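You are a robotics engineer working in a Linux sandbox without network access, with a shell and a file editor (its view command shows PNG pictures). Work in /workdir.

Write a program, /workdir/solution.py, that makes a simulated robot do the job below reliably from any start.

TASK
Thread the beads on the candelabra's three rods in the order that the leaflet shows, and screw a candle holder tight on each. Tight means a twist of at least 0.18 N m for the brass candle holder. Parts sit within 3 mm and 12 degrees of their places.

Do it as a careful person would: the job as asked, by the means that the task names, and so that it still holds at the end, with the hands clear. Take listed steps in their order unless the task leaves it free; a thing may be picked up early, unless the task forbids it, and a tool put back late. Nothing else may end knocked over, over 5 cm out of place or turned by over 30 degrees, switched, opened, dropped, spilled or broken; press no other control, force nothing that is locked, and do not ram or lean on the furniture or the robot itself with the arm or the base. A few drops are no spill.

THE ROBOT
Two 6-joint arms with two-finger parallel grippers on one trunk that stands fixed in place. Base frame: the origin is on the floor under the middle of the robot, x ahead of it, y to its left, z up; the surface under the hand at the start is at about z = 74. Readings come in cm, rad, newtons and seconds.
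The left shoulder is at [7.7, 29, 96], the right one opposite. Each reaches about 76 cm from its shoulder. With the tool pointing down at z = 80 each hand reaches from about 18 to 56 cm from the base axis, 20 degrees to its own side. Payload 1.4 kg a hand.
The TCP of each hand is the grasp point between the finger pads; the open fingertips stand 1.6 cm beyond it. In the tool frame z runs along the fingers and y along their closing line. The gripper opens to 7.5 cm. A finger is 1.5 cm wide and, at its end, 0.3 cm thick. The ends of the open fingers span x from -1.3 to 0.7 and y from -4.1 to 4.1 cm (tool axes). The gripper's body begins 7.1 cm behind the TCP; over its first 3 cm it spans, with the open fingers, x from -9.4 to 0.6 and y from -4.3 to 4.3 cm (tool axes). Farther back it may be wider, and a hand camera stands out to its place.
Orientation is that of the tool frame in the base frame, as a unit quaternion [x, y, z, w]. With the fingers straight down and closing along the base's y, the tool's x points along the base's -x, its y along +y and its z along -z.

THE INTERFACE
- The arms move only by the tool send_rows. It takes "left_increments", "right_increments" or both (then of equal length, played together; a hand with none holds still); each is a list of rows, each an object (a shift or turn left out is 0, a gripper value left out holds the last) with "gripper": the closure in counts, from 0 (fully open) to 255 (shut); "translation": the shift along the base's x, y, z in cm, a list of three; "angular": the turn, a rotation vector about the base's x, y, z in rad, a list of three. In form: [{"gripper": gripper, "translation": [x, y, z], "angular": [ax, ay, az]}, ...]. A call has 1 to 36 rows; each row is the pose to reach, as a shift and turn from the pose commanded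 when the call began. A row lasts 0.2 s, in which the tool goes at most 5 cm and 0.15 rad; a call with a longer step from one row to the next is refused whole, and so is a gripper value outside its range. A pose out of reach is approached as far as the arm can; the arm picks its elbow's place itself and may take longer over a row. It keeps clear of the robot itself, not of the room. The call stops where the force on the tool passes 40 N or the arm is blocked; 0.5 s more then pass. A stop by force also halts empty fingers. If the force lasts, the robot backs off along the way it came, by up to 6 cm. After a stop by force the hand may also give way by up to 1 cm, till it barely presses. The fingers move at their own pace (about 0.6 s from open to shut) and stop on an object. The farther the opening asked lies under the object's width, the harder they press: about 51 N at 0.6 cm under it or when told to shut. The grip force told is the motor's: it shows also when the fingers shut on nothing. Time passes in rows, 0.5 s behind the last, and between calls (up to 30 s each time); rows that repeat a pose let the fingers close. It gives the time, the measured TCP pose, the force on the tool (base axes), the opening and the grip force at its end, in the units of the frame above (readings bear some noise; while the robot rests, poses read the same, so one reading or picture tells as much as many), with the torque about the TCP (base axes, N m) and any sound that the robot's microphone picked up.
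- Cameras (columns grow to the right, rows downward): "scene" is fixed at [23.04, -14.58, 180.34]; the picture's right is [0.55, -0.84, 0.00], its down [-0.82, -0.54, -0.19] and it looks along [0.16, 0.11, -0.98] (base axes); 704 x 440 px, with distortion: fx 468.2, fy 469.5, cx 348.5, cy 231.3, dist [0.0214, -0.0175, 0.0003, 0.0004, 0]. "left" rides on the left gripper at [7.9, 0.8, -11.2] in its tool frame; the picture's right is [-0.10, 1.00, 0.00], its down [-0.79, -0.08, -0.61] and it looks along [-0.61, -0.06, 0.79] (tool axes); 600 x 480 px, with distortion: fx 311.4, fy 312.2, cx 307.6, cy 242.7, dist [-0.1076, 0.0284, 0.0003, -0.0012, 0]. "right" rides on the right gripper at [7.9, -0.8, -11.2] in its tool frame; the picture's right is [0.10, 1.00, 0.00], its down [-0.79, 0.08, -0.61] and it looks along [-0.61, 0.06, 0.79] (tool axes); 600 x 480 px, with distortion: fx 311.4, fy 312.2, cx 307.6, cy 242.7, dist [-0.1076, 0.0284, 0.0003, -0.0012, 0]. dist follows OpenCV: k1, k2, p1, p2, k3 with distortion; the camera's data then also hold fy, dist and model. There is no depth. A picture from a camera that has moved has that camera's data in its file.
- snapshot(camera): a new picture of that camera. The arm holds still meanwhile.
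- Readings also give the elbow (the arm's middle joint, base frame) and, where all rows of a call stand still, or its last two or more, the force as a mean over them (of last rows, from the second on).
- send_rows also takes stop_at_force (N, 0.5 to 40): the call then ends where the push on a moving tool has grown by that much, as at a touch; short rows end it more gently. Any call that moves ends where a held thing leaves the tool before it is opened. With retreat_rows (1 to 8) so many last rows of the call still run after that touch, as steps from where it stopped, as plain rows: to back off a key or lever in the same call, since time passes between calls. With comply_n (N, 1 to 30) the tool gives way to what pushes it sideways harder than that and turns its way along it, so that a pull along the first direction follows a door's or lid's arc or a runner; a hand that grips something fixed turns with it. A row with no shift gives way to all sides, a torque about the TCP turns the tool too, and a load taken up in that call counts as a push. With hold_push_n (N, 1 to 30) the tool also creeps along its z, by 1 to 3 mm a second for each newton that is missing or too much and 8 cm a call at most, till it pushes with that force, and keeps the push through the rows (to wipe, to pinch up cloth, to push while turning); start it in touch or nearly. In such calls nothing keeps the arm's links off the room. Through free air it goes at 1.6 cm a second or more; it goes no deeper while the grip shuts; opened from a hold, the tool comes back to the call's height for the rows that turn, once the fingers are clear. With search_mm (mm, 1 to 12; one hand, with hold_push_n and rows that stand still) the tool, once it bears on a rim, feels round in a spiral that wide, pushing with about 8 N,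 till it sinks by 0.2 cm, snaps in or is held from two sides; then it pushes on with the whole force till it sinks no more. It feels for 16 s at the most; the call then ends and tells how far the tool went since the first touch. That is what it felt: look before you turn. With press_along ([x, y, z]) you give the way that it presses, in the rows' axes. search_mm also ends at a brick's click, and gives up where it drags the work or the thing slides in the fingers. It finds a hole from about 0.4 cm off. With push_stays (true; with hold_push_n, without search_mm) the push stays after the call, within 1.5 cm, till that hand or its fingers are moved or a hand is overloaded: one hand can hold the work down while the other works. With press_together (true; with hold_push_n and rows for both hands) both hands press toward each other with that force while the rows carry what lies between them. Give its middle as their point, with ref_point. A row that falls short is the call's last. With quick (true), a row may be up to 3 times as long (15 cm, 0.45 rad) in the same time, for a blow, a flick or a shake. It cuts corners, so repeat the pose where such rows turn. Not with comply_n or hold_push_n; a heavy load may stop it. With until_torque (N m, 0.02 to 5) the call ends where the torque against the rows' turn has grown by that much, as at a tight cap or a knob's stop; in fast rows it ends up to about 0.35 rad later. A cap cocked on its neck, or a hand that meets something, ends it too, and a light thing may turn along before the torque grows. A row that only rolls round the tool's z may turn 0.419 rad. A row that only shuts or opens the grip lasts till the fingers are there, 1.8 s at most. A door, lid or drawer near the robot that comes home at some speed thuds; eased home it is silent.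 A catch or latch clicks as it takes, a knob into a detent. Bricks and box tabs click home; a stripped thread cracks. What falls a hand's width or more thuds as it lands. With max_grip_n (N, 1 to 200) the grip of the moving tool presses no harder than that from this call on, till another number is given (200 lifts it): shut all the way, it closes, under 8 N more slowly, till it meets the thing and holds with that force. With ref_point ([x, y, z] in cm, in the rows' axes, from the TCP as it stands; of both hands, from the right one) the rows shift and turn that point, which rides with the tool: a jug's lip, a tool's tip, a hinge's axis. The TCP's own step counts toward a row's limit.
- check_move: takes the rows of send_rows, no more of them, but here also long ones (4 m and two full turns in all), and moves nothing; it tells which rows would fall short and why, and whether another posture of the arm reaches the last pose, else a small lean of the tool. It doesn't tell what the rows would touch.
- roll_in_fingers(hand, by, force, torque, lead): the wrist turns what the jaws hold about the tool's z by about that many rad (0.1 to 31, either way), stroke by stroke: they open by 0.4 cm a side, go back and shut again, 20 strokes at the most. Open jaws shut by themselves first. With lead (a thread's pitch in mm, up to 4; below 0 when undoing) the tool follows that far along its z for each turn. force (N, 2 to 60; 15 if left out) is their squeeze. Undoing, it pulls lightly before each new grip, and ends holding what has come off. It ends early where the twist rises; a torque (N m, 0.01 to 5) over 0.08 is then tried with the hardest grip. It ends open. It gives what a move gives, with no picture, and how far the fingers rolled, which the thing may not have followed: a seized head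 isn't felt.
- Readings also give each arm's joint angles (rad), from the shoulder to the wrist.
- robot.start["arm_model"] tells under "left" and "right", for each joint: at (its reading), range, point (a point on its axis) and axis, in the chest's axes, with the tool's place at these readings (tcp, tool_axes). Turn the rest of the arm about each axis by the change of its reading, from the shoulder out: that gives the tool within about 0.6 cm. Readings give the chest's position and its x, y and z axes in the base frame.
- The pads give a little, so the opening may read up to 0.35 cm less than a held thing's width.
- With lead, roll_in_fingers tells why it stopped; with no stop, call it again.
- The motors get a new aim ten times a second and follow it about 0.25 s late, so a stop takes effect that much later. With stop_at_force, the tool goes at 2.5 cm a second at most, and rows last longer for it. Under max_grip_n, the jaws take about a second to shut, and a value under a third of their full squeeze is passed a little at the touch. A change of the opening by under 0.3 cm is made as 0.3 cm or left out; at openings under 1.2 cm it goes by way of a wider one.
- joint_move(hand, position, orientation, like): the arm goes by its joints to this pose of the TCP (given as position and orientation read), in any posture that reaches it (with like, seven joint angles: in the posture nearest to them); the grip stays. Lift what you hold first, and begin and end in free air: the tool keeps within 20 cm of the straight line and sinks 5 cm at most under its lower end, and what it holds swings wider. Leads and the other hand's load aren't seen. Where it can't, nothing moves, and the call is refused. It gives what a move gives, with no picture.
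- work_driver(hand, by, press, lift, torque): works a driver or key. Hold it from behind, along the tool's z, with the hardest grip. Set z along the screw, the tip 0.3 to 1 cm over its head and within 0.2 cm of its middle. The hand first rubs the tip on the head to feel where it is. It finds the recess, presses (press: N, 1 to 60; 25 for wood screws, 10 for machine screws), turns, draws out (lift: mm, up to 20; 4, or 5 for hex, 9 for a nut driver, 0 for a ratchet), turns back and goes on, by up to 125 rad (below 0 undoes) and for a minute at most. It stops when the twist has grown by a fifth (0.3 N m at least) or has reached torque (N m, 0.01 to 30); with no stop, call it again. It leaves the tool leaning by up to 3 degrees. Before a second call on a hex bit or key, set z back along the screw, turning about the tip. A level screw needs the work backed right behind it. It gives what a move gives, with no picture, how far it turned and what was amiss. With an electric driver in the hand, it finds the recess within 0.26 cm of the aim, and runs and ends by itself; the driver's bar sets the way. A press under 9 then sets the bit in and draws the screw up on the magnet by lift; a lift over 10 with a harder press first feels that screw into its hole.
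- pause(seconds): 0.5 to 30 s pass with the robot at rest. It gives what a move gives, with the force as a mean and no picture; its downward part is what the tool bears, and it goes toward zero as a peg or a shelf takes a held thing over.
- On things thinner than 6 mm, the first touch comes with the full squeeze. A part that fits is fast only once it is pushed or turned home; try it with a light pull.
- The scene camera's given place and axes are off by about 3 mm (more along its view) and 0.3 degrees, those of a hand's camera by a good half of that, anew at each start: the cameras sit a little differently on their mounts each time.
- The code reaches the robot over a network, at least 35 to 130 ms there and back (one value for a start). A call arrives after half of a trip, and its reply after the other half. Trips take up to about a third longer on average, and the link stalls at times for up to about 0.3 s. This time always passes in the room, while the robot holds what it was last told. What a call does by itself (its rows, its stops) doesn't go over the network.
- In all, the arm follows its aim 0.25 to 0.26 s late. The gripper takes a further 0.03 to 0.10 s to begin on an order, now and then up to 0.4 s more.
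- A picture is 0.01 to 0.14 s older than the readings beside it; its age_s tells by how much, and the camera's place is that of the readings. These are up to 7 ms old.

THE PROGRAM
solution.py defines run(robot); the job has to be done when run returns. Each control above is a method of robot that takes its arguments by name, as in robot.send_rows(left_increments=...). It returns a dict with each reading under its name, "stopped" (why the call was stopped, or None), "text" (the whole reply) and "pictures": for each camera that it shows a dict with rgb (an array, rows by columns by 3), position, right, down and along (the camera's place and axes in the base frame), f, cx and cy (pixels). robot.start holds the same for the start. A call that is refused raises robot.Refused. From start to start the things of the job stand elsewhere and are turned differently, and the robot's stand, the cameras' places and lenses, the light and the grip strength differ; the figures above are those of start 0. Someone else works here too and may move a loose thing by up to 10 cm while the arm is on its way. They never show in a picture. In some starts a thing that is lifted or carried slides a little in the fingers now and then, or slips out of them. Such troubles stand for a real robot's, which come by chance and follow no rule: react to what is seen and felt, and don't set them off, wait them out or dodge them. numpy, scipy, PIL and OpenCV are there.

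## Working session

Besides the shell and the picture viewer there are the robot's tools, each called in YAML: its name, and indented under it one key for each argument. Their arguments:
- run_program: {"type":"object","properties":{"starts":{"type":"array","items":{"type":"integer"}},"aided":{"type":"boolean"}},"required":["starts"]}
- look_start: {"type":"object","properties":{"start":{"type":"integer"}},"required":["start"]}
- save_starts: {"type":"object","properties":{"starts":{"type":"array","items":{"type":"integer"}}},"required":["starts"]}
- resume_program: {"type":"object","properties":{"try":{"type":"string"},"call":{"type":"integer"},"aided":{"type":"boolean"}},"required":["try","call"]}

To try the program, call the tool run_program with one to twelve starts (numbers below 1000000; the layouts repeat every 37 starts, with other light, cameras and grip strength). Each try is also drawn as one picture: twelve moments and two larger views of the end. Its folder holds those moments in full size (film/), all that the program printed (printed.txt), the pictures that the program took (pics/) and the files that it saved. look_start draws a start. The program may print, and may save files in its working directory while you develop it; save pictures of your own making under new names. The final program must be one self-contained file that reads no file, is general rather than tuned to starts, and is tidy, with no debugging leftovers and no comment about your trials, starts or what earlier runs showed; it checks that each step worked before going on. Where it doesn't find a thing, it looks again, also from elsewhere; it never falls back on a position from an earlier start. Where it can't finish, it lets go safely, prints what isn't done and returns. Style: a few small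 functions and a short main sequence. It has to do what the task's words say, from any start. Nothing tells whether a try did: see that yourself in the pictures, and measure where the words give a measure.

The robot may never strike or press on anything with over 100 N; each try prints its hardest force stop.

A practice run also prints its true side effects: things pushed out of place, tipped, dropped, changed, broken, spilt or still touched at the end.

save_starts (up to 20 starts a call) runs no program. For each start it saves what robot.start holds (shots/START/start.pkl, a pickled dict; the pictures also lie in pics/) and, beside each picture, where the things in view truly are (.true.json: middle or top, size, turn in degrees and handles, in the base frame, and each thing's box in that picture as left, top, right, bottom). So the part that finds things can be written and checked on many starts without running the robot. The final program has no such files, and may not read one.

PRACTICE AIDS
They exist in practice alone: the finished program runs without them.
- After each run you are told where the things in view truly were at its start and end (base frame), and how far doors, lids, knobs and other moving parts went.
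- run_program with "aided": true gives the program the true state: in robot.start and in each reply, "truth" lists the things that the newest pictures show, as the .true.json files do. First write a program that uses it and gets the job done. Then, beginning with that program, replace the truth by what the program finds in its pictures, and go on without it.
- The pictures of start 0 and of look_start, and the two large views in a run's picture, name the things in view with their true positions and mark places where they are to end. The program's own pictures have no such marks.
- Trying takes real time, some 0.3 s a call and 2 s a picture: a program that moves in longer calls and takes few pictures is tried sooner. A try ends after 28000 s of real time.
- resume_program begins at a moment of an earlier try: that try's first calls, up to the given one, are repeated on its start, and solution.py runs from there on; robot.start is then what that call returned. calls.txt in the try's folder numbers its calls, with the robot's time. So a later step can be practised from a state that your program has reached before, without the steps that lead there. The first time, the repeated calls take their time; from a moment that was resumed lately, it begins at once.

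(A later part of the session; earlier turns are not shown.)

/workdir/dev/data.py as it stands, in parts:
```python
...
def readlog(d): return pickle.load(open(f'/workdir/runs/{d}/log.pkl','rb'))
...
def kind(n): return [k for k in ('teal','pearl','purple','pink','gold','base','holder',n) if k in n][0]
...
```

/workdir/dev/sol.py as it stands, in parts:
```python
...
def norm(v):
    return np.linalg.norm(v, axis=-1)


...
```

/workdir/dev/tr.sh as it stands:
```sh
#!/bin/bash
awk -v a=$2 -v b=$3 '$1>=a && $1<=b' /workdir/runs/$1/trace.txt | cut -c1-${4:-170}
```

run_program:
  starts: [7,14,15,18,19,22,23,25,27,33,36,3]
  aided: true

```text
start 7: the program ran to its end; ended at 1966 s after 1489 calls; force stops 0; side effects: none; picture: runs/022_start7/film.png
truly, at the start (base frame, cm): candelabra base middle [37.1, 5.1, 83.5], turned -79.0 degrees; gold spacer bead middle [38.2, 21.1, 75.6], turned 173.0 degrees; large teal bead middle [22.6, -17.6, 76.6], turned -125.0 degrees; pink faceted bead middle [51.5, -20.4, 76.0], turned 54.0 degrees; large cream pearl middle [26.1, 42.9, 75.1], turned 136.0 degrees; purple barrel bead middle [46.5, -25.6, 76.4], turned 129.0 degrees; purple barrel bead middle [45.2, -10.7, 76.4], turned -79.0 degrees; large cream pearl middle [21.3, 40.1, 75.1], turned -161.0 degrees; large teal bead middle [40.1, -18.9, 76.6], turned -28.0 degrees; large cream pearl middle [27.7, 26.9, 76.2], turned -163.0 degrees; pink faceted bead middle [28.2, -15.2, 76.0], turned 104.0 degrees; gold spacer bead middle [27.7, -21.9, 75.6], turned -142.0 degrees; gold spacer bead middle [29.0, -26.7, 75.6], turned 72.0 degrees; large teal bead middle [22.8, 9.3, 76.6], turned 55.0 degrees; pink faceted bead middle [36.9,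 39.4, 76.0], turned 80.0 degrees; large cream pearl middle [31.5, -19.6, 76.2], turned -175.0 degrees
truly, at the end (base frame, cm): candelabra base middle [37.1, 5.1, 83.5], turned -79.0 degrees; gold spacer bead middle [35.6, 12.8, 77.8], turned 120.0 degrees; large teal bead middle [38.6, -2.5, 79.9], turned -30.0 degrees; pink faceted bead middle [38.5, -2.6, 82.3], turned 76.0 degrees; large cream pearl middle [35.7, 12.8, 84.2], turned 53.0 degrees; purple barrel bead middle [38.7, -2.6, 86.6], turned 159.0 degrees; purple barrel bead middle [37.1, 5.1, 79.7], turned -67.0 degrees; large cream pearl middle [12.4, 39.5, 75.1], turned -157.0 degrees; large teal bead middle [35.6, 12.7, 79.9], turned 17.0 degrees; large cream pearl middle [38.6, -2.6, 84.2], turned 70.0 degrees; pink faceted bead middle [37.1, 5.1, 87.0], turned 134.0 degrees; gold spacer bead middle [38.5, -2.6, 77.8], turned -157.0 degrees; gold spacer bead middle [37.2, 5.1, 77.8], turned 43.0 degrees; large teal bead middle [37.1, 5.1, 84.6], turned 36.0 degrees; pink faceted bead middle [35.7, 12.7, 82.3], turned 53.0 degrees; large cream pearl middle [37.1, 5.1, 82.0], turned -133.0 degrees
542 a pearl is not where it was seen
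607 found no pearl that can be taken
649 the pink bead is not seen on its rod
705 found no pink bead that can be taken
Stopped because found no pink bead that can be taken. Not done:
  pink bead on the middle rod
  gold spacer on the middle rod
  candle holder on the left rod
  candle holder on the right rod
  candle holder on the middle rod
stacks [5, 5, 5] real 2777 cpu 214

start 14: the program ran to its end; ended at 1051 s after 888 calls; force stops 0; side effects: none; picture: runs/022_start14/film.png
truly, at the start (base frame, cm): candelabra base middle [50.1, 18.5, 83.5], turned -77.0 degrees; gold spacer bead middle [57.1, 28.4, 75.6], turned -29.0 degrees; large teal bead middle [41.1, -2.8, 76.6], turned 90.0 degrees; pink faceted bead middle [45.7, -11.3, 76.0], turned -33.0 degrees; large cream pearl middle [49.5, 55.5, 75.1], turned -90.0 degrees; purple barrel bead middle [30.4, -3.0, 75.3], turned -179.0 degrees; gold spacer bead middle [29.1, 29.7, 75.6], turned 153.0 degrees; purple barrel bead middle [57.3, -1.7, 76.4], turned -177.0 degrees; large cream pearl middle [31.4, 42.6, 76.2], turned 52.0 degrees; large teal bead middle [62.3, -1.0, 76.6], turned -98.0 degrees; large cream pearl middle [54.8, 48.2, 75.1], turned 69.0 degrees; pink faceted bead middle [50.1, 1.3, 76.0], turned 116.0 degrees; gold spacer bead middle [53.3, -9.0, 75.6], turned -37.0 degrees; gold spacer bead middle [67.6, -7.9, 74.5], turned 110.0 degrees; large teal bead middle [36.4, 31.1, 76.6], turned 64.0 degrees; pink faceted bead middle [27.0, 50.2, 75.3], turned -127.0 degrees
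truly, at the end (base frame, cm): candelabra base middle [50.0, 18.6, 83.5], turned -77.0 degrees; gold spacer bead middle [48.3, 26.2, 77.8], turned -24.0 degrees; large teal bead middle [48.3, 26.2, 79.9], turned 133.0 degrees; pink faceted bead middle [51.7, 11.0, 82.3], turned 12.0 degrees; large cream pearl middle [51.7, 11.0, 84.2], turned 148.0 degrees; purple barrel bead middle [50.1, 18.6, 79.7], turned -131.0 degrees; gold spacer bead middle [50.1, 18.5, 77.8], turned -155.0 degrees; purple barrel bead middle [51.8, 11.0, 86.6], turned -151.0 degrees; large cream pearl middle [50.1, 18.6, 82.0], turned -68.0 degrees; large teal bead middle [50.1, 18.5, 84.6], turned -98.0 degrees; large cream pearl middle [50.1, 18.6, 87.1], turned 53.0 degrees; pink faceted bead middle [48.2, 26.2, 82.3], turned 139.0 degrees; gold spacer bead middle [51.7, 11.0, 77.8], turned 0.0 degrees; gold spacer bead middle [40.0, 7.5, 75.6], turned 147.0 degrees; large teal bead middle [51.8, 10.9, 79.9], turned 99.0 degrees; pink faceted bead middle [50.1, 18.6, 89.0], turned 134.0 degrees
526 a pearl is not where it was seen
676 found no gold spacer that can be taken
785 the left arm stopped: stopped in row 9 (left hand): the held thing left the tool; the commanded pose
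stacks [6, 8, 6] real 2105 cpu 99

start 15: the program ran to its end; ended at 971 s after 907 calls; force stops 0; side effects: none; picture: runs/022_start15/film.png
truly, at the start (base frame, cm): candelabra base middle [52.3, 9.7, 83.5], turned -76.0 degrees; gold spacer bead middle [56.0, 28.3, 75.6], turned 179.0 degrees; large teal bead middle [68.4, -15.7, 76.6], turned 123.0 degrees; pink faceted bead middle [48.6, -15.2, 76.0], turned -51.0 degrees; large cream pearl middle [37.5, 45.9, 75.1], turned -120.0 degrees; purple barrel bead middle [44.7, -19.6, 76.4], turned -70.0 degrees; gold spacer bead middle [44.2, 3.6, 75.6], turned 110.0 degrees; purple barrel bead middle [63.7, -10.4, 76.4], turned -101.0 degrees; large cream pearl middle [29.0, 38.2, 76.2], turned -121.0 degrees; large teal bead middle [53.8, -7.8, 76.6], turned -107.0 degrees; large cream pearl middle [51.6, 33.8, 76.1], turned -76.0 degrees; pink faceted bead middle [43.5, -10.0, 76.0], turned -146.0 degrees; gold spacer bead middle [50.7, -19.8, 75.6], turned -117.0 degrees; gold spacer bead middle [39.0, -15.0, 75.6], turned -120.0 degrees; large teal bead middle [36.0, 21.9, 76.6], turned 0.0 degrees; pink faceted bead middle [42.3, 42.3, 76.0], turned 104.0 degrees
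truly, at the end (base frame, cm): candelabra base middle [52.3, 9.7, 83.5], turned -76.0 degrees; gold spacer bead middle [52.3, 9.8, 77.8], turned 156.0 degrees; large teal bead middle [52.4, 9.7, 84.5], turned 144.0 degrees; pink faceted bead middle [54.2, 2.2, 82.3], turned -37.0 degrees; large cream pearl middle [52.3, 9.7, 82.0], turned -134.0 degrees; purple barrel bead middle [50.4, 17.3, 86.6], turned -32.0 degrees; gold spacer bead middle [50.4, 17.3, 77.8], turned 140.0 degrees; purple barrel bead middle [54.1, 2.1, 86.6], turned -87.0 degrees; large cream pearl middle [52.4, 9.7, 87.1], turned -83.0 degrees; large teal bead middle [54.2, 2.2, 79.9], turned -91.0 degrees; large cream pearl middle [50.4, 17.3, 84.2], turned -98.0 degrees; pink faceted bead middle [52.4, 9.7, 89.0], turned -123.0 degrees; gold spacer bead middle [54.1, 2.1, 77.8], turned -117.0 degrees; gold spacer bead middle [52.4, 9.7, 90.5], turned -91.0 degrees; large teal bead middle [50.4, 17.3, 79.9], turned 18.0 degrees; pink faceted bead middle [50.4, 17.3, 82.3], turned 83.0 degrees
740 the fingers did not get round a candle holder
798 found no candle holder that can be taken
stacks [6, 8, 6] real 2079 cpu 72

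start 18: the program ran to its end; ended at 833 s after 731 calls; force stops 0; side effects: none; picture: runs/022_start18/film.png
truly, at the start (base frame, cm): candelabra base middle [61.1, -6.3, 83.5], turned -101.0 degrees; gold spacer bead middle [69.8, 3.4, 75.6], turned 20.0 degrees; large teal bead middle [51.9, -29.7, 76.6], turned 57.0 degrees; pink faceted bead middle [42.1, -20.6, 76.0], turned -33.0 degrees; large cream pearl middle [54.3, 31.9, 75.1], turned 115.0 degrees; purple barrel bead middle [47.0, -31.2, 76.4], turned 168.0 degrees; gold spacer bead middle [44.5, 5.8, 75.6], turned -79.0 degrees; purple barrel bead middle [60.1, -35.4, 76.4], turned 127.0 degrees; large cream pearl middle [52.7, 21.7, 76.1], turned -160.0 degrees; large teal bead middle [40.5, -31.6, 76.6], turned 81.0 degrees; large cream pearl middle [65.5, 11.1, 76.1], turned -125.0 degrees; pink faceted bead middle [68.1, -34.6, 74.9], turned -12.0 degrees; gold spacer bead middle [52.6, -37.3, 75.6], turned 84.0 degrees; gold spacer bead middle [47.9, -22.0, 75.6], turned 48.0 degrees; large teal bead middle [57.6, 17.2, 76.6], turned -146.0 degrees; pink faceted bead middle [62.5, 31.0, 74.9], turned -37.0 degrees
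truly, at the end (base frame, cm): candelabra base middle [62.6, -6.1, 83.5], turned -93.0 degrees; gold spacer bead middle [69.8, 3.4, 75.6], turned 20.0 degrees; large teal bead middle [62.2, -13.9, 79.9], turned 72.0 degrees; pink faceted bead middle [63.0, 1.6, 82.3], turned -8.0 degrees; large cream pearl middle [62.7, -6.2, 87.1], turned 160.0 degrees; purple barrel bead middle [62.1, -13.9, 86.6], turned 178.0 degrees; gold spacer bead middle [63.0, 1.7, 77.8], turned -94.0 degrees; purple barrel bead middle [62.6, -6.1, 79.7], turned 149.0 degrees; large cream pearl middle [63.0, 1.7, 84.2], turned 175.0 degrees; large teal bead middle [62.6, -6.1, 84.6], turned 51.0 degrees; large cream pearl middle [62.1, -13.9, 84.2], turned -162.0 degrees; pink faceted bead middle [62.1, -13.9, 82.3], turned 9.0 degrees; gold spacer bead middle [62.6, -6.2, 77.8], turned 122.0 degrees; gold spacer bead middle [62.2, -13.9, 77.8], turned 63.0 degrees; large teal bead middle [63.0, 1.6, 79.9], turned -155.0 degrees; pink faceted bead middle [62.7, -6.2, 89.0], turned -7.0 degrees
248 the candelabra is not where it was seen
731 found no gold spacer that can be taken
Stopped because found no gold spacer that can be taken. Not done:
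  gold spacer on the middle rod
  candle holder on the left rod
  candle holder on the right rod
  candle holder on the middle rod
stacks [5, 6, 5] real 1575 cpu 83

start 19: the program ran to its end; ended at 1141 s after 1052 calls; force stops 0; side effects: none; picture: runs/022_start19/film.png
truly, at the start (base frame, cm): candelabra base middle [53.6, -11.5, 83.5], turned -103.0 degrees; gold spacer bead middle [65.3, 0.6, 75.6], turned -76.0 degrees; large teal bead middle [33.1, -30.4, 76.6], turned -89.0 degrees; pink faceted bead middle [59.7, -41.5, 74.9], turned -109.0 degrees; large cream pearl middle [62.0, 19.7, 76.1], turned -84.0 degrees; purple barrel bead middle [52.0, -41.9, 76.4], turned -103.0 degrees; gold spacer bead middle [42.6, 4.1, 75.6], turned 62.0 degrees; purple barrel bead middle [31.6, -38.2, 76.4], turned -153.0 degrees; large cream pearl middle [57.9, 22.1, 76.2], turned 149.0 degrees; large teal bead middle [45.4, -30.7, 76.6], turned -29.0 degrees; large cream pearl middle [63.6, 10.3, 76.1], turned -103.0 degrees; pink faceted bead middle [52.0, -35.0, 76.0], turned -160.0 degrees; gold spacer bead middle [38.4, -39.7, 75.6], turned 169.0 degrees; gold spacer bead middle [39.5, -34.8, 75.6], turned -143.0 degrees; large teal bead middle [55.4, 8.7, 76.6], turned 137.0 degrees; pink faceted bead middle [67.4, 18.9, 76.0], turned -130.0 degrees
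truly, at the end (base frame, cm): candelabra base middle [53.3, -11.6, 83.5], turned -103.0 degrees; gold spacer bead middle [51.7, -19.2, 77.8], turned -85.0 degrees; large teal bead middle [53.4, -11.5, 84.5], turned -132.0 degrees; pink faceted bead middle [51.6, -19.2, 82.3], turned -86.0 degrees; large cream pearl middle [51.6, -19.2, 84.2], turned -99.0 degrees; purple barrel bead middle [53.3, -11.6, 79.7], turned -62.0 degrees; gold spacer bead middle [53.3, -11.6, 90.5], turned 48.0 degrees; purple barrel bead middle [51.6, -19.2, 86.6], turned -70.0 degrees; large cream pearl middle [53.4, -11.6, 82.0], turned 133.0 degrees; large teal bead middle [51.6, -19.2, 79.9], turned -21.0 degrees; large cream pearl middle [53.4, -11.6, 87.1], turned -117.0 degrees; pink faceted bead middle [55.0, -4.0, 82.3], turned -138.0 degrees; gold spacer bead middle [55.0, -4.0, 77.8], turned -124.0 degrees; gold spacer bead middle [53.3, -11.6, 77.8], turned -113.0 degrees; large teal bead middle [55.1, -3.9, 79.9], turned 122.0 degrees; pink faceted bead middle [53.4, -11.6, 89.0], turned -136.0 degrees
719 the candelabra is not where it was seen
946 found no candle holder that can be taken
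stacks [6, 8, 6] real 2378 cpu 89

start 22: the program ran to its end; ended at 1309 s after 1084 calls; force stops 0; side effects: none; picture: runs/022_start22/film.png
truly, at the start (base frame, cm): candelabra base middle [49.8, 20.4, 83.5], turned -76.0 degrees; gold spacer bead middle [59.2, 12.2, 75.6], turned -13.0 degrees; large teal bead middle [50.5, 1.6, 76.6], turned -172.0 degrees; pink faceted bead middle [47.7, -11.1, 76.0], turned 113.0 degrees; large cream pearl middle [25.9, 41.9, 76.2], turned 36.0 degrees; purple barrel bead middle [64.6, -5.2, 76.4], turned 67.0 degrees; gold spacer bead middle [42.6, 12.2, 75.6], turned -86.0 degrees; purple barrel bead middle [50.8, -5.5, 76.4], turned 91.0 degrees; large cream pearl middle [35.0, 49.3, 76.2], turned -99.0 degrees; large teal bead middle [62.3, 4.4, 76.6], turned 3.0 degrees; large cream pearl middle [30.3, 37.9, 76.2], turned 153.0 degrees; pink faceted bead middle [42.8, -13.8, 76.0], turned 20.0 degrees; gold spacer bead middle [68.4, -3.5, 74.5], turned 99.0 degrees; gold spacer bead middle [43.7, -5.5, 75.6], turned -170.0 degrees; large teal bead middle [33.2, 33.1, 76.6], turned -180.0 degrees; pink faceted bead middle [27.7, 48.2, 76.0], turned 49.0 degrees
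truly, at the end (base frame, cm): candelabra base middle [49.7, 20.4, 83.5], turned -77.0 degrees; gold spacer bead middle [47.9, 27.9, 77.8], turned 9.0 degrees; large teal bead middle [47.9, 28.0, 79.9], turned -147.0 degrees; pink faceted bead middle [49.7, 20.3, 89.0], turned 138.0 degrees; large cream pearl middle [51.5, 12.7, 84.2], turned -83.0 degrees; purple barrel bead middle [51.5, 12.8, 86.6], turned 76.0 degrees; gold spacer bead middle [49.7, 20.4, 77.8], turned -65.0 degrees; purple barrel bead middle [47.9, 27.9, 86.6], turned 126.0 degrees; large cream pearl middle [48.0, 27.9, 84.2], turned -129.0 degrees; large teal bead middle [49.7, 20.3, 84.5], turned 3.0 degrees; large cream pearl middle [49.8, 20.4, 82.0], turned 91.0 degrees; pink faceted bead middle [51.5, 12.8, 82.3], turned 73.0 degrees; gold spacer bead middle [49.7, 20.4, 90.5], turned 145.0 degrees; gold spacer bead middle [51.5, 12.8, 77.8], turned -134.0 degrees; large teal bead middle [51.5, 12.8, 79.9], turned -148.0 degrees; pink faceted bead middle [47.9, 27.9, 82.3], turned -3.0 degrees
819 found no candle holder that can be taken
stacks [6, 8, 6] real 2558 cpu 125

start 23: the program ran to its end; ended at 1020 s after 909 calls; force stops 0; side effects: none; picture: runs/022_start23/film.png
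truly, at the start (base frame, cm): candelabra base middle [39.3, 3.0, 83.5], turned -88.0 degrees; gold spacer bead middle [46.4, 7.0, 75.6], turned 42.0 degrees; large teal bead middle [38.3, -27.0, 76.6], turned -132.0 degrees; pink faceted bead middle [22.7, -17.4, 76.0], turned 155.0 degrees; large cream pearl middle [21.2, 31.1, 76.2], turned 58.0 degrees; purple barrel bead middle [26.1, -24.7, 76.4], turned 71.0 degrees; gold spacer bead middle [23.3, 16.0, 75.6], turned 25.0 degrees; purple barrel bead middle [49.4, -28.0, 76.4], turned -112.0 degrees; large cream pearl middle [35.0, 29.2, 76.2], turned 165.0 degrees; large teal bead middle [40.7, -17.1, 76.6], turned -72.0 degrees; large cream pearl middle [43.3, 26.7, 76.1], turned -88.0 degrees; pink faceted bead middle [17.8, -22.9, 74.9], turned -144.0 degrees; gold spacer bead middle [51.3, -21.4, 74.9], turned -97.0 degrees; gold spacer bead middle [44.1, -25.4, 75.6], turned 164.0 degrees; large teal bead middle [37.3, 24.7, 76.6], turned -87.0 degrees; pink faceted bead middle [39.3, 39.5, 75.3], turned 3.0 degrees
truly, at the end (base frame, cm): candelabra base middle [39.2, 2.9, 83.5], turned -87.0 degrees; gold spacer bead middle [38.9, 10.7, 77.8], turned 19.0 degrees; large teal bead middle [39.2, 2.9, 84.5], turned -102.0 degrees; pink faceted bead middle [38.9, 10.7, 82.3], turned -123.0 degrees; large cream pearl middle [39.2, 2.9, 87.1], turned 119.0 degrees; purple barrel bead middle [39.6, -4.8, 86.6], turned 11.0 degrees; gold spacer bead middle [39.6, -4.9, 77.8], turned -27.0 degrees; purple barrel bead middle [39.2, 2.9, 79.7], turned -116.0 degrees; large cream pearl middle [39.6, -4.9, 84.2], turned 136.0 degrees; large teal bead middle [39.6, -4.8, 79.9], turned -63.0 degrees; large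 cream pearl middle [38.9, 10.8, 84.2], turned -102.0 degrees; pink faceted bead middle [39.6, -4.9, 82.3], turned 149.0 degrees; gold spacer bead middle [39.2, 2.9, 90.5], turned -53.0 degrees; gold spacer bead middle [39.2, 2.9, 77.8], turned -178.0 degrees; large teal bead middle [38.8, 10.7, 79.9], turned -34.0 degrees; pink faceted bead middle [39.2, 2.9, 89.0], turned 160.0 degrees
284 the left arm stopped: left hand out of reach, approached as far as the arm can
stacks [6, 8, 6] real 2186 cpu 87

start 25: the program ran to its end; ended at 1383 s after 1132 calls; force stops 0; side effects: none; picture: runs/022_start25/film.png
truly, at the start (base frame, cm): candelabra base middle [45.4, 8.4, 83.5], turned 100.0 degrees; gold spacer bead middle [51.1, 25.4, 75.6], turned -6.0 degrees; large teal bead middle [37.1, -23.1, 76.6], turned -167.0 degrees; pink faceted bead middle [34.3, -28.8, 76.0], turned 73.0 degrees; large cream pearl middle [47.3, 31.5, 76.1], turned 123.0 degrees; purple barrel bead middle [40.6, -30.0, 76.4], turned 168.0 degrees; gold spacer bead middle [25.9, 3.8, 74.9], turned -78.0 degrees; purple barrel bead middle [59.9, -22.5, 76.4], turned -26.0 degrees; large cream pearl middle [32.4, 41.0, 75.1], turned 49.0 degrees; large teal bead middle [45.3, -28.4, 76.6], turned -73.0 degrees; large cream pearl middle [47.0, 25.0, 76.1], turned -78.0 degrees; pink faceted bead middle [54.3, -18.1, 76.0], turned -146.0 degrees; gold spacer bead middle [33.7, -18.8, 75.6], turned 7.0 degrees; gold spacer bead middle [30.3, -24.2, 74.5], turned -80.0 degrees; large teal bead middle [31.5, 10.5, 76.6], turned 115.0 degrees; pink faceted bead middle [42.1, 37.7, 74.9], turned -50.0 degrees
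truly, at the end (base frame, cm): candelabra base middle [45.3, 8.4, 83.5], turned 100.0 degrees; gold spacer bead middle [43.9, 16.0, 77.8], turned -15.0 degrees; large teal bead middle [45.3, 8.4, 84.5], turned -114.0 degrees; pink faceted bead middle [45.2, 8.4, 89.0], turned -173.0 degrees; large cream pearl middle [45.3, 8.3, 82.0], turned 98.0 degrees; purple barrel bead middle [46.5, 0.7, 86.6], turned -155.0 degrees; gold spacer bead middle [45.3, 8.4, 90.5], turned -32.0 degrees; purple barrel bead middle [43.9, 16.1, 86.6], turned -2.0 degrees; large cream pearl middle [45.2, 8.4, 87.1], turned -2.0 degrees; large teal bead middle [46.6, 0.7, 79.9], turned -40.0 degrees; large cream pearl middle [43.9, 16.1, 84.2], turned -87.0 degrees; pink faceted bead middle [46.5, 0.7, 82.3], turned -123.0 degrees; gold spacer bead middle [45.2, 8.4, 77.8], turned 59.0 degrees; gold spacer bead middle [46.6, 0.7, 77.8], turned -110.0 degrees; large teal bead middle [43.9, 16.0, 79.9], turned 145.0 degrees; pink faceted bead middle [43.9, 16.1, 82.3], turned -13.0 degrees
680 found no gold spacer that can be taken
851 thud
854 the candelabra is not where it was seen
1023 found no candle holder that can be taken
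1028 the candelabra is not where it was seen
stacks [6, 8, 6] real 2735 cpu 124

start 27: the program ran to its end; ended at 1026 s after 905 calls; force stops 0; side effects: none; picture: runs/022_start27/film.png
truly, at the start (base frame, cm): candelabra base middle [43.3, 3.7, 83.5], turned -82.0 degrees; gold spacer bead middle [52.1, -0.8, 75.6], turned -49.0 degrees; large teal bead middle [31.1, -19.1, 76.6], turned 43.0 degrees; pink faceted bead middle [35.6, -26.7, 76.0], turned -177.0 degrees; large cream pearl middle [25.5, 25.4, 76.2], turned -11.0 degrees; purple barrel bead middle [48.1, -12.9, 76.4], turned 163.0 degrees; gold spacer bead middle [26.2, 20.2, 75.6], turned 144.0 degrees; purple barrel bead middle [50.8, -18.0, 76.4], turned -166.0 degrees; large cream pearl middle [31.1, 39.7, 75.2], turned -26.0 degrees; large teal bead middle [36.3, -14.5, 76.6], turned -139.0 degrees; large cream pearl middle [20.0, 16.6, 75.2], turned 82.0 degrees; pink faceted bead middle [42.0, -14.7, 76.0], turned 86.0 degrees; gold spacer bead middle [50.2, -21.8, 75.6], turned -74.0 degrees; gold spacer bead middle [46.0, -25.1, 75.6], turned 40.0 degrees; large teal bead middle [36.9, 22.7, 76.6], turned 96.0 degrees; pink faceted bead middle [49.7, 37.7, 75.3], turned 171.0 degrees
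truly, at the end (base frame, cm): candelabra base middle [43.3, 3.7, 83.5], turned -82.0 degrees; gold spacer bead middle [42.2, 11.3, 77.8], turned -65.0 degrees; large teal bead middle [43.4, 3.6, 84.5], turned 89.0 degrees; pink faceted bead middle [44.4, -4.1, 82.3], turned -155.0 degrees; large cream pearl middle [43.3, 3.7, 82.0], turned -123.0 degrees; purple barrel bead middle [43.4, 3.6, 79.7], turned -156.0 degrees; gold spacer bead middle [43.4, 3.7, 90.5], turned 113.0 degrees; purple barrel bead middle [44.4, -4.1, 86.6], turned -145.0 degrees; large cream pearl middle [44.4, -4.1, 84.2], turned -69.0 degrees; large teal bead middle [44.4, -4.1, 79.9], turned -142.0 degrees; large cream pearl middle [43.3, 3.7, 87.1], turned 19.0 degrees; pink faceted bead middle [42.2, 11.3, 82.3], turned 115.0 degrees; gold spacer bead middle [44.4, -4.1, 77.8], turned -119.0 degrees; gold spacer bead middle [43.3, 3.6, 77.8], turned 78.0 degrees; large teal bead middle [42.2, 11.4, 79.9], turned 97.0 degrees; pink faceted bead middle [43.3, 3.6, 89.0], turned 140.0 degrees
stacks [6, 8, 6] real 2298 cpu 97

start 33: the program ran to its end; ended at 1190 s after 965 calls; force stops 0; side effects: none; picture: runs/022_start33/film.png
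truly, at the start (base frame, cm): candelabra base middle [41.7, 7.2, 83.5], turned -76.0 degrees; gold spacer bead middle [51.5, 5.2, 75.6], turned 145.0 degrees; large teal bead middle [53.9, -21.2, 76.6], turned 81.0 degrees; pink faceted bead middle [32.8, -12.7, 76.0], turned -86.0 degrees; large cream pearl middle [35.1, 46.3, 75.1], turned -11.0 degrees; purple barrel bead middle [28.6, -16.1, 76.4], turned 63.0 degrees; gold spacer bead middle [33.5, -0.9, 75.6], turned 168.0 degrees; purple barrel bead middle [59.9, -17.4, 75.3], turned 124.0 degrees; large cream pearl middle [32.3, 39.7, 76.2], turned 38.0 degrees; large teal bead middle [44.6, -10.3, 76.6], turned -161.0 degrees; large cream pearl middle [19.3, 24.4, 76.2], turned 91.0 degrees; pink faceted bead middle [35.9, -26.9, 76.0], turned 85.0 degrees; gold spacer bead middle [33.0, -22.4, 75.6], turned -84.0 degrees; gold spacer bead middle [38.8, -14.0, 75.6], turned -85.0 degrees; large teal bead middle [24.1, 23.9, 76.6], turned 106.0 degrees; pink faceted bead middle [20.9, 37.8, 76.0], turned -52.0 degrees
truly, at the end (base frame, cm): candelabra base middle [41.7, 7.1, 83.5], turned -76.0 degrees; gold spacer bead middle [41.6, 7.1, 77.8], turned 166.0 degrees; large teal bead middle [43.6, -0.5, 79.9], turned 113.0 degrees; pink faceted bead middle [39.8, 14.7, 82.3], turned -41.0 degrees; large cream pearl middle [39.7, 14.6, 84.2], turned -57.0 degrees; purple barrel bead middle [41.6, 7.1, 79.7], turned 134.0 degrees; gold spacer bead middle [39.7, 14.7, 77.8], turned -154.0 degrees; purple barrel bead middle [43.5, -0.5, 86.6], turned 146.0 degrees; large cream pearl middle [41.7, 7.1, 82.0], turned -11.0 degrees; large teal bead middle [39.8, 14.7, 79.9], turned -138.0 degrees; large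 cream pearl middle [41.7, 7.1, 87.1], turned -43.0 degrees; pink faceted bead middle [43.6, -0.5, 82.3], turned 94.0 degrees; gold spacer bead middle [41.7, 7.1, 90.5], turned -32.0 degrees; gold spacer bead middle [43.6, -0.5, 77.8], turned -68.0 degrees; large teal bead middle [41.7, 7.1, 84.6], turned 23.0 degrees; pink faceted bead middle [41.7, 7.1, 89.0], turned -1.0 degrees
806 found no candle holder that can be taken
stacks [6, 8, 6] real 2436 cpu 119

start 36: the program ran to its end; ended at 975 s after 905 calls; force stops 0; side effects: none; picture: runs/022_start36/film.png
truly, at the start (base frame, cm): candelabra base middle [54.9, -1.1, 83.5], turned -79.0 degrees; gold spacer bead middle [60.3, 14.7, 75.6], turned -65.0 degrees; large teal bead middle [56.7, -18.0, 76.6], turned -79.0 degrees; pink faceted bead middle [41.7, -29.2, 76.0], turned -12.0 degrees; large cream pearl middle [59.0, 25.6, 76.1], turned 156.0 degrees; purple barrel bead middle [59.3, -31.0, 76.4], turned 72.0 degrees; gold spacer bead middle [51.6, 14.1, 75.6], turned -123.0 degrees; purple barrel bead middle [71.7, -24.7, 75.0], turned -56.0 degrees; large cream pearl middle [31.7, 20.4, 76.2], turned 166.0 degrees; large teal bead middle [46.8, -33.3, 76.6], turned -165.0 degrees; large cream pearl middle [55.3, 23.0, 76.1], turned -79.0 degrees; pink faceted bead middle [65.1, -18.2, 76.0], turned -93.0 degrees; gold spacer bead middle [47.0, -27.4, 75.6], turned -4.0 degrees; gold spacer bead middle [48.0, -21.2, 75.6], turned -173.0 degrees; large teal bead middle [43.0, 4.0, 76.6], turned 119.0 degrees; pink faceted bead middle [37.3, 22.1, 76.0], turned -88.0 degrees
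truly, at the end (base frame, cm): candelabra base middle [54.8, -1.1, 83.5], turned -79.0 degrees; gold spacer bead middle [54.8, -1.1, 77.8], turned -80.0 degrees; large teal bead middle [56.4, -8.8, 79.9], turned -69.0 degrees; pink faceted bead middle [56.4, -8.8, 82.3], turned -6.0 degrees; large cream pearl middle [54.9, -1.1, 87.1], turned 134.0 degrees; purple barrel bead middle [54.8, -1.1, 79.7], turned 107.0 degrees; gold spacer bead middle [53.3, 6.5, 77.8], turned -122.0 degrees; purple barrel bead middle [56.4, -8.8, 86.6], turned 122.0 degrees; large cream pearl middle [56.3, -8.8, 84.2], turned 123.0 degrees; large teal bead middle [54.8, -1.0, 84.5], turned -120.0 degrees; large cream pearl middle [53.3, 6.6, 84.2], turned -102.0 degrees; pink faceted bead middle [54.9, -1.1, 89.0], turned -76.0 degrees; gold spacer bead middle [54.9, -1.1, 90.5], turned 18.0 degrees; gold spacer bead middle [56.4, -8.7, 77.8], turned -166.0 degrees; large teal bead middle [53.3, 6.6, 79.9], turned 128.0 degrees; pink faceted bead middle [53.3, 6.5, 82.3], turned -74.0 degrees
stacks [6, 8, 6] real 2359 cpu 59

start 3: the program ran to its end; ended at 2354 s after 1764 calls; force stops 0; side effects: none; picture: runs/022_start3/film.png
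truly, at the start (base frame, cm): candelabra base middle [52.3, -3.6, 83.5], turned -84.0 degrees; gold spacer bead middle [60.8, -2.5, 75.6], turned -37.0 degrees; large teal bead middle [62.7, -21.1, 76.6], turned 34.0 degrees; pink faceted bead middle [65.9, -29.1, 75.3], turned 74.0 degrees; large cream pearl middle [38.4, 19.6, 76.2], turned -66.0 degrees; purple barrel bead middle [47.7, -26.7, 76.4], turned -24.0 degrees; gold spacer bead middle [49.7, 17.9, 75.6], turned 24.0 degrees; purple barrel bead middle [39.2, -26.1, 76.4], turned 109.0 degrees; large cream pearl middle [44.3, 34.1, 75.1], turned 54.0 degrees; large teal bead middle [55.0, -26.1, 76.6], turned 159.0 degrees; large cream pearl middle [55.0, 20.3, 76.1], turned -84.0 degrees; pink faceted bead middle [34.1, -25.5, 75.1], turned 15.0 degrees; gold spacer bead middle [41.0, -30.5, 75.6], turned -25.0 degrees; gold spacer bead middle [40.4, -34.6, 75.6], turned 146.0 degrees; large teal bead middle [43.3, -5.8, 76.6], turned 147.0 degrees; pink faceted bead middle [52.4, 33.4, 74.9], turned -57.0 degrees
truly, at the end (base frame, cm): candelabra base middle [53.7, -3.2, 83.5], turned -78.0 degrees; gold spacer bead middle [53.7, -3.1, 90.5], turned 2.0 degrees; large teal bead middle [55.3, -10.7, 79.9], turned 56.0 degrees; pink faceted bead middle [53.7, -3.1, 89.0], turned 126.0 degrees; large cream pearl middle [55.3, -10.8, 84.2], turned -111.0 degrees; purple barrel bead middle [52.1, 4.5, 86.6], turned -1.0 degrees; gold spacer bead middle [52.1, 4.4, 77.8], turned -2.0 degrees; large cream pearl middle [53.7, -3.1, 87.1], turned 35.0 degrees; large teal bead middle [53.7, -3.2, 84.6], turned 58.0 degrees; large cream pearl middle [52.1, 4.5, 84.2], turned -108.0 degrees; pink faceted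 bead middle [55.2, -10.8, 82.3], turned 15.0 degrees; gold spacer bead middle [55.3, -10.7, 77.8], turned 48.0 degrees; gold spacer bead middle [53.7, -3.1, 77.8], turned 129.0 degrees; large teal bead middle [52.1, 4.5, 79.9], turned 174.0 degrees; pink faceted bead middle [52.1, 4.4, 82.3], turned -17.0 degrees; large cream pearl middle [53.6, -3.2, 82.0], turned 5.0 degrees
220 a teal bead is not where it was seen
382 the candelabra is not where it was seen
893 the candle holder is not seen on its rod
1006 a candle holder is not where it was seen
1072 found no candle holder that can be taken
Stopped because found no candle holder that can be taken. Not done:
  candle holder on the right rod
  candle holder on the middle rod
stacks [6, 7, 5] real 3382 cpu 225
```

```bash
cd /workdir; ls runs | tail -14; for r in runs/020_start14 runs/022_start7 runs/022_start3; do ls $r/pics | wc -l; done; du -sh runs; dev/tr.sh 022_start7 505 710 150 | grep -v "fit stand"
```

```text
020_start7
021_start7
022_start14
022_start15
022_start18
022_start19
022_start22
022_start23
022_start25
022_start27
022_start3
022_start33
022_start36
022_start7
1178
1224
1320
2.2G	runs
 505     fit purp 0.91  [ 46.49 -25.44  76.41] moved [-0.03  0.02  0.01] turn 0.1
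 507     fit purp 0.82  [ 46.49 -25.48  76.37] moved [ 0.   -0.04 -0.04] turn 0.2
 511     fit purp 0.66 [0.66 0.66] [ 46.6  -25.59  76.3 ] moved [ 0.11 -0.1  -0.07] turn 0.4
 515     grip 1.85
 517     fit purp* 0.83  [0.02 0.03 0.91] moved [-0.08  0.03 -0.  ] turn 0.2
 517    thread r 2 h37/l22
 519     fit purp* 0.86  [0.05 0.03 0.87] moved [ 0.03  0.03 -0.03] turn 0.2
 521     fit purp* 0.83  [0.03 0.03 0.88] moved [-0.01  0.03  0.01] turn 0.2
 526     fit purp* 0.86  [0.06 0.02 0.85] moved [ 0.02  0.02 -0.03] turn 0.2
 532     feel_down 1.09 of 1.00, off [0.01 0.08] F [4.5, 2.6, 2.1]
 533     fit purp* 0.86  [0.06 0.03 0.84] moved [ 0.    0.03 -0.01] turn 0.2
 539     fit purp 0.90  [38.6  -2.47 86.56] moved [ 0.01 -0.04  0.12] turn 0.9
 539    is_on True
 539  done t=576 real=1084 stand [37.15  5.29 77.  ] 11.1
 539   advance pear 1
 539    pick l pear@[21.35 39.8  75.07]/0 h67/l-12 0
 542     fit pear 0.00 [0.06 0.14] [21.35 39.8  75.07] moved [0. 0. 0.] turn 0.0
 542     !! TROUBLE a pearl is not where it was seen
 542   recover pear 1
 543    inspect pear@[21.35 39.8  75.07]/0
 551    stock [0, 0, 0, 1, 1, 3] stand [37.15  5.29 77.  ] 11.1 cand@[ 38.35 -32.64  75.98]/59
 553     fit pear 0.00 [0.3  0.31] [37.11  5.11 87.07] moved [0. 0. 0.] turn 0.0
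 555     fit pear 0.00 [0.36 0.38] [37.19  5.1  87.05] moved [0. 0. 0.] turn 0.0
 557     fit pear 0.00 [0.28 0.28] [37.21  5.25 86.95] moved [0. 0. 0.] turn 0.0
 557    is_on False
 557    survey
 607    stock [0, 0, 0, 1, 1, 3] stand [37.   5.5 77.1] 11.0 cand@[ 38.25 -32.75  76.03]/52 gold@[17.11 15.73 75.91]/22
 607    done t=668 real=1208 stand [37.   5.5 77.1] 11.0
 607   advance pear 1
 607    !! TROUBLE found no pearl that can be taken
 607   recover pear 1
 609     fit pear 0.00 [0.11 0.11] [36.85  5.08 87.07] moved [0. 0. 0.] turn 0.0
 611     fit pear 0.00 [0. 0.] [36.86  5.11 87.06] moved [0. 0. 0.] turn 0.0
 613     fit pear 0.50 [0.5 0.5] [37.04  5.04 87.23] moved [ 0.11 -0.17  0.11] turn 0.0
 613    is_on True
 613  done t=682 real=1230 stand [36.89  5.19 77.06] 10.9
 613   advance pink 1
 613    pick l pink@[ 28.2  -15.24  76.  ]/0 h-67/l32 0
 615     fit pink 0.94  [ 28.16 -15.17  76.04] moved [-0.04  0.07  0.04] turn 0.2
 617     fit pink 0.80 [0.8 0.8] [ 28.14 -15.18  76.05] moved [-0.02 -0.01  0.01] turn 0.2
 619     fit pink 0.53 [0.53 0.53] [ 28.16 -15.2   76.03] moved [ 0.02 -0.02 -0.02] turn 0.1
 620     grip 2.44
 622     fit pink* 0.66 [0.66 0.62] [-0.05  0.01  1.16] moved [-0.05  0.01  0.11] turn 0.5
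 622    thread l 1 h-37/l31
 624     fit pink* 0.86  [-0.07  0.    1.21] moved [-0.02  0.    0.04] turn 0.3
 626     fit pink* 0.80  [-0.08 -0.    1.22] moved [-0.01 -0.    0.02] turn 0.2
 630     fit pink* 0.84  [-0.06 -0.    1.21] moved [ 0.01 -0.   -0.01] turn 0.2
 638     feel_down 1.24 of 1.00, off [ 0.04 -0.02] F [0.0, 0.3, 0.4]
 639     fit pink* 0.84  [-0.07 -0.    1.23] moved [-0.01 -0.    0.01] turn 0.3
 645     fit pink 0.00 [0.31 0.31] [37.1   5.08 88.95] moved [0. 0. 0.] turn 0.0
 647     fit pink 0.00 [0.23 0.23] [37.06  5.1  88.97] moved [0. 0. 0.] turn 0.0
 649     fit pink 0.00 [0.22 0.22] [37.12  5.2  88.92] moved [0. 0. 0.] turn 0.0
 649    is_on False
 649    !! TROUBLE the pink bead is not seen on its rod
 649   recover pink 1
 651     fit pink 0.00 [0.25 0.25] [37.22  5.22 88.83] moved [0. 0. 0.] turn 0.0
 653     fit pink 0.00 [0.13 0.15] [37.17  5.22 88.86] moved [0. 0. 0.] turn 0.0
 655     fit pink 0.00 [0.28 0.29] [37.1   5.26 88.95] moved [0. 0. 0.] turn 0.0
 655    is_on False
 655    survey
 705    stock [0, 0, 0, 0, 1, 3] stand [37.   5.5 77.1] 11.3 cand@[ 38.23 -32.77  75.98]/59
 705    done t=788 real=1393 stand [37.   5.5 77.1] 11.3
 705   advance pink 1
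 705    !! TROUBLE found no pink bead that can be taken
 705   recover pink 1
 707     fit pink 0.00 [0.29 0.29] [36.98  5.24 89.05] moved [0. 0. 0.] turn 0.0
 709     fit pink 0.00 [0.23 0.2 ] [37.09  5.22 89.03] moved [0. 0. 0.] turn 0.0
```

```bash
cd /workdir/dev; cat > moves.py <<'E'
"""loose things seen at new places in a run's truth"""
from data import *
for run in sys.argv[1:]:
    L=readlog(run); known=[]; print(run)
    for e in L:
        for t in e['r'].get('truth') or []:
            c=np.array(t['centre']); k=kind(t['name'])
            if c[2]>77.3 and k!='base': continue
            m=[o for o in known if o['k']==k and norm(o['c']-c)<.35]
            if m: m[0]['last']=e['n']+1
            else: known.append(dict(k=k,c=c,first=e['n']+1,last=e['n']+1,tilt=t.get('tilt')))
    for o in known:
        if o['first']>70:
            near=[p for p in known if p['k']==o['k'] and p['first']<o['first'] and p['last']<=o['first']]; p=min(near,key=lambda p:norm(p['c']-o['c']),default=None)
            print('  ',o['first'],o['last'],o['k'],o['c'],o['tilt'],'<-',p and (p['c'],p['last']))
E
python3 moves.py 022_start{7,14,15,18,19,22,23,25,27,33,36,3}
```

```text
022_start7
   344 1490 pearl [12.4 39.5 75.1] 0 <- (array([21.3, 40.1, 75.1]), 343)
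   587 1474 steel bench block [ 84.2 -41.4  74.9] 0 <- None
   760 1429 pink [35.8 57.6 41.8] 0 <- (array([36.9, 39.4, 76. ]), 278)
   760 983 yellow cord reel [37.6 48.3 41.9] 0 <- None
   760 1427 beeswax cake [64.6 63.8 74.7] 0 <- None
   809 1427 ribbon reel [74.1 65.1 75.1] 0 <- None
022_start14
   592 592 pink [44.4 -1.2 76.7] 3 <- (array([50.1,  1.3, 76. ]), 278)
   593 593 pink [44.7 -1.4 76.5] 3 <- (array([44.4, -1.2, 76.7]), 592)
   594 614 pink [44.5 -1.3 76.1] 3 <- (array([44.7, -1.4, 76.5]), 593)
   660 660 gold [39.8  7.4 76.9] 13 <- (array([53.3, -9. , 75.6]), 142)
   661 662 gold [39.9  7.5 76.5] 13 <- (array([39.8,  7.4, 76.9]), 660)
   663 663 gold [39.8  7.3 75.9] 14 <- (array([39.9,  7.5, 76.5]), 662)
   664 889 gold [40.   7.6 75.8] 13 <- (array([39.8,  7.3, 75.9]), 663)
022_start15
022_start18
   243 732 base [62.6 -6.2 83.5] 0 <- (array([61.1, -6.3, 83.5]), 242)
   505 505 pearl [48.7  9.7 77.1] 0 <- (array([52.7, 21.7, 76.1]), 421)
   506 507 pearl [49.   9.5 76.8] 0 <- (array([48.7,  9.7, 77.1]), 505)
   508 526 pearl [48.8  9.7 76.3] 0 <- (array([49. ,  9.5, 76.8]), 507)
022_start19
022_start22
   637 638 gold [39.9 12.4 76.8] 1 <- (array([42.6, 12.2, 75.6]), 115)
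   639 640 gold [39.9 12.4 76.4] 0 <- (array([39.9, 12.4, 76.8]), 638)
   641 660 gold [39.7 12.3 75.8] 0 <- (array([39.9, 12.4, 76.4]), 640)
022_start23
   649 649 pink [42.2 31.3 76.8] 162 <- (array([39.3, 39.5, 75.3]), 644)
   650 651 pink [42.1 31.5 76.5] 162 <- (array([42.2, 31.3, 76.8]), 649)
   652 671 pink [42.  31.2 76. ] 180 <- (array([42.1, 31.5, 76.5]), 651)
   714 715 gold [ 44.8 -22.2  76.5] 2 <- (array([ 44.1, -25.4,  75.6]), 111)
   716 717 gold [ 44.8 -22.2  76. ] 2 <- (array([ 44.8, -22.2,  76.5]), 715)
   718 739 gold [ 45.2 -22.2  76. ] 2 <- (array([ 44.8, -22.2,  76. ]), 717)
   721 738 gold [ 45.2 -22.2  75.6] 0 <- (array([ 44.8, -22.2,  76. ]), 717)
022_start25
   653 901 holder [30.  18.8 77. ] 0 <- None
   661 661 gold [34.5 10.  76.9] 145 <- (array([25.9,  3.8, 74.9]), 656)
   662 663 gold [34.6 10.2 76.6] 145 <- (array([34.5, 10. , 76.9]), 661)
   664 669 gold [34.8 10.3 76.3] 145 <- (array([34.6, 10.2, 76.6]), 663)
   670 747 gold [34.5  9.6 75.6] 180 <- (array([34.8, 10.3, 76.3]), 669)
022_start27
   104 460 purple [30.1 14.6 76.4] 0 <- None
   104 383 holder [29.3  9.8 77. ] 0 <- None
   438 438 pearl [46.6 27.  77.1] 179 <- (array([31.1, 39.7, 75.2]), 431)
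   439 629 pearl [46.6 27.  76.1] 180 <- (array([46.6, 27. , 77.1]), 438)
   609 609 pearl [46.3 27.2 76.9] 175 <- (array([46.6, 27. , 77.1]), 438)
   610 610 pearl [46.7 27.2 76.6] 175 <- (array([46.3, 27.2, 76.9]), 609)
   675 675 pink [34.2 -8.1 77.3] 0 <- (array([ 42. , -14.7,  76. ]), 286)
   676 696 pink [34.2 -8.1 76. ] 0 <- (array([34.2, -8.1, 77.3]), 675)
022_start33
022_start36
   553 553 purple [ 71.6 -24.3  75. ] 87 <- (array([ 71.7, -24.7,  75. ]), 552)
   558 558 purple [ 42.3 -13.3  77. ] 170 <- (array([ 59.3, -31. ,  76.4]), 263)
   559 560 purple [ 42.1 -13.1  76.6] 171 <- (array([ 42.3, -13.3,  77. ]), 558)
   561 579 purple [ 42.3 -13.4  76.4] 180 <- (array([ 42.1, -13.1,  76.6]), 560)
022_start3
   219 219 teal [ 50.9 -29.6  76.7] 56 <- (array([ 55. , -26.1,  76.6]), 218)
   220 555 teal [ 49.1 -31.   76.7] 140 <- (array([ 50.9, -29.6,  76.7]), 219)
   377 1765 base [53.8 -3.2 83.5] 0 <- (array([52.3, -3.6, 83.5]), 376)
   561 562 teal [38.2 -2.3 77.3] 178 <- (array([43.3, -5.8, 76.6]), 192)
   563 582 teal [38.1 -2.6 76.8] 178 <- (array([38.2, -2.3, 77.3]), 562)
   750 750 pink [ 49.8 -35.1  77.3] 35 <- (array([ 65.9, -29.1,  75.3]), 745)
   751 752 pink [ 50.  -34.8  77. ] 35 <- (array([ 49.8, -35.1,  77.3]), 750)
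   753 753 pink [ 49.8 -34.7  76.4] 36 <- (array([ 50. , -34.8,  77. ]), 752)
   754 774 pink [ 49.2 -35.1  76. ] 0 <- (array([ 49.8, -34.7,  76.4]), 753)
```

```bash
cd /workdir; dev/tr.sh 022_start7 338 352 150; echo; dev/tr.sh 022_start18 232 250 150; echo;  dev/tr.sh 022_start3 212 222 150; echo; dev/tr.sh 022_start3 362 384 150; cd dev; python3 replay.py 022_start18 238 246 l; python3 replay.py 022_start18 238 246 r;  python3 replay.py 022_start3 217 220 r
```

```text
 340     fit stand 0.87  [37.16  5.26 76.99] moved [-0.06  0.05 -0.03] turn 0.0
 340     fit pink 0.92  [38.5  -2.55 82.22] moved [-0.14 -0.12  0.12] turn 3.0
 340    is_on True
 340  done t=382 real=697 stand [37.16  5.26 76.99] 11.1
 340   advance pear 0
 340    pick l pear@[25.96 42.6  75.07]/0 h67/l12 0
 343     fit pear 0.69 [0.46 0.74] [26.05 42.87 75.03] moved [ 0.09  0.27 -0.04] turn 0.0
 345     fit pear 0.60 [0.6 0.6] [26.07 42.96 74.91] moved [ 0.03  0.09 -0.12] turn 0.0
 349     fit pear 0.63 [0.63 0.63] [26.17 42.96 74.91] moved [ 0.1  -0.   -0.01] turn 0.0
 351     grip 2.24

 234     fit teal* 0.92  [0.22 0.03 1.14] moved [ 0.    0.03 -0.  ] turn 0.1
 234     fit stand 0.91  [61.11 -6.27 77.  ] moved [-0.08  0.08  0.02] turn 0.0
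 241     feel_down 1.04 of 1.00, off [0.04 0.02] F [-10.1, -3.3, -1.7]
 242     fit teal* 0.89  [0.22 0.02 1.13] moved [ 0.    0.02 -0.  ] turn 0.1
 242     fit stand 0.92  [61.06 -6.22 76.93] moved [-0.05  0.04 -0.07] turn 0.0
 248     fit stand 0.00 [0.32 0.34] [61.06 -6.22 76.93] moved [0. 0. 0.] turn 0.0
 248     !! TROUBLE the candelabra is not where it was seen
 248   recover teal 2
 248    survey

 217     fit stand 0.84  [52.24 -3.71 76.94] moved [-0.14 -0.27  0.03] turn 0.1
 217     fit teal 0.89  [51.72  3.96 79.45] moved [ 0.2  -0.09 -0.24] turn 0.1
 217    is_on True
 217  done t=257 real=433 stand [52.24 -3.71 76.94] 5.4
 217   advance teal 2
 217    pick r teal@[ 54.94 -25.91  76.6 ]/0 h7/l32 0
 220     fit teal 0.00 [0.07 0.07] [ 54.94 -25.91  76.6 ] moved [0. 0. 0.] turn 0.0
 220     !! TROUBLE a teal bead is not where it was seen
 220   recover teal 2
 220    inspect teal@[ 54.94 -25.91  76.6 ]/0

 363     fit pink* 0.71 [0.71 0.71] [-0.32  0.04  1.24] moved [ 0.01  0.04 -0.  ] turn 0.4
 363     fit stand 0.82  [52.43 -3.45 77.01] moved [ 0.02 -0.07 -0.  ] turn 0.1
 375     feel_down 0.77 of 1.00, off [0.05 0.11] F [-9.2, -4.0, 1.5]
 376     fit pink* 0.75 [0.75 0.75] [-0.33  0.04  1.23] moved [-0.    0.04 -0.01] turn 0.3
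 376     fit stand 0.82  [52.41 -3.49 76.85] moved [-0.02 -0.04 -0.16] turn 0.2
 382     fit stand 0.00 [0.25 0.37] [52.41 -3.49 76.85] moved [0. 0. 0.] turn 0.0
 382     !! TROUBLE the candelabra is not where it was seen
 382   recover pink 2
 382    survey
238 1 0  p [24.08 29.82 98.92] F [0.9, -0.8, 0.1] [0.0, 0.0, 0.03] w 4.32 0.0 
239 1 0  p [24.08 29.82 98.92] F [1.1, -0.1, 0.4] [0.01, -0.05, 0.0] w 4.32 0.0 
240 1 0  p [24.08 29.82 98.92] F [0.5, -0.4, -0.1] [0.0, -0.02, 0.02] w 4.32 0.0 
241 1 0  p [24.08 29.82 98.92] F [0.0, -0.6, 1.6] [-0.01, 0.0, 0.02] w 4.32 0.0 
242 snapshot
243 1 0  p [24.08 29.82 98.92] F [1.3, -1.1, 1.1] [-0.03, -0.01, -0.04] w 4.32 0.0 
244 1 0  p [24.08 29.82 98.92] F [0.4, -0.2, 1.6] [0.0, -0.03, 0.03] w 4.32 0.1 
245 1 0  p [24.08 29.82 98.92] F [0.6, -0.5, -0.3] [0.0, -0.01, 0.01] w 4.32 0.1 
246 1 0  p [24.08 29.82 98.92] F [0.8, 0.0, 1.2] [0.03, -0.02, -0.01] w 4.32 0.1 
238 1 [-0.06  0.03 -0.3 ]  p [ 59.22 -14.14  90.55] F [2.3, 0.7, 2.8] [0.03, 0.09, -0.01] w 2.99 53.1 
239 1 [-0.07  0.01 -0.31]  p [ 59.2  -14.07  90.51] F [1.7, 0.8, 1.2] [0.02, 0.07, 0.0] w 2.99 53.3 
240 1 [-0.05 -0.06 -0.3 ]  p [ 59.21 -14.12  90.18] F [2.0, -0.1, 0.5] [-0.04, 0.06, -0.05] w 2.99 52.8 
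241 1 [-0.06 -0.01 -0.31]  p [ 59.19 -14.11  89.97] F [-10.1, -3.3, -1.7] [0.07, -0.07, -0.08] w 2.99 52.8 
242 snapshot
243 16 [-0.01  0.02 -7.93]  p [ 61.55 -14.09  87.01] F [-7.9, -2.0, 10.6] [-0.45, 0.07, -0.15] w 2.99 53.0 
244 1 [-0. -0. -0.] 109 p [ 59.19 -14.33  82.6 ] F [-0.8, -0.6, 0.4] [-0.05, 0.01, 0.0] w 4.28 0.1 
245 10 [0.1  0.22 9.38]  p [ 59.03 -14.01  90.57] F [-0.2, -0.4, -1.7] [0.0, -0.06, 0.01] w 4.28 0.1 
246 1 [-0.   -0.16 -0.04]  p [ 58.98 -14.08  90.69] F [1.7, 0.5, -0.4] [-0.01, -0.02, -0.01] w 4.28 0.2 
217 snapshot
218 1 0  p [ 23.99 -29.77  99.19] F [1.5, 0.6, 0.7] [-0.01, 0.02, 0.0] w 3.08 0.1 
219 11 [ 29.47   3.7  -17.25] 92 p [ 53.35 -26.19  82.23] F [-6.9, 0.2, 1.1] [-0.02, 0.02, -0.1] w 4.79 0.1 
220 snapshot
```

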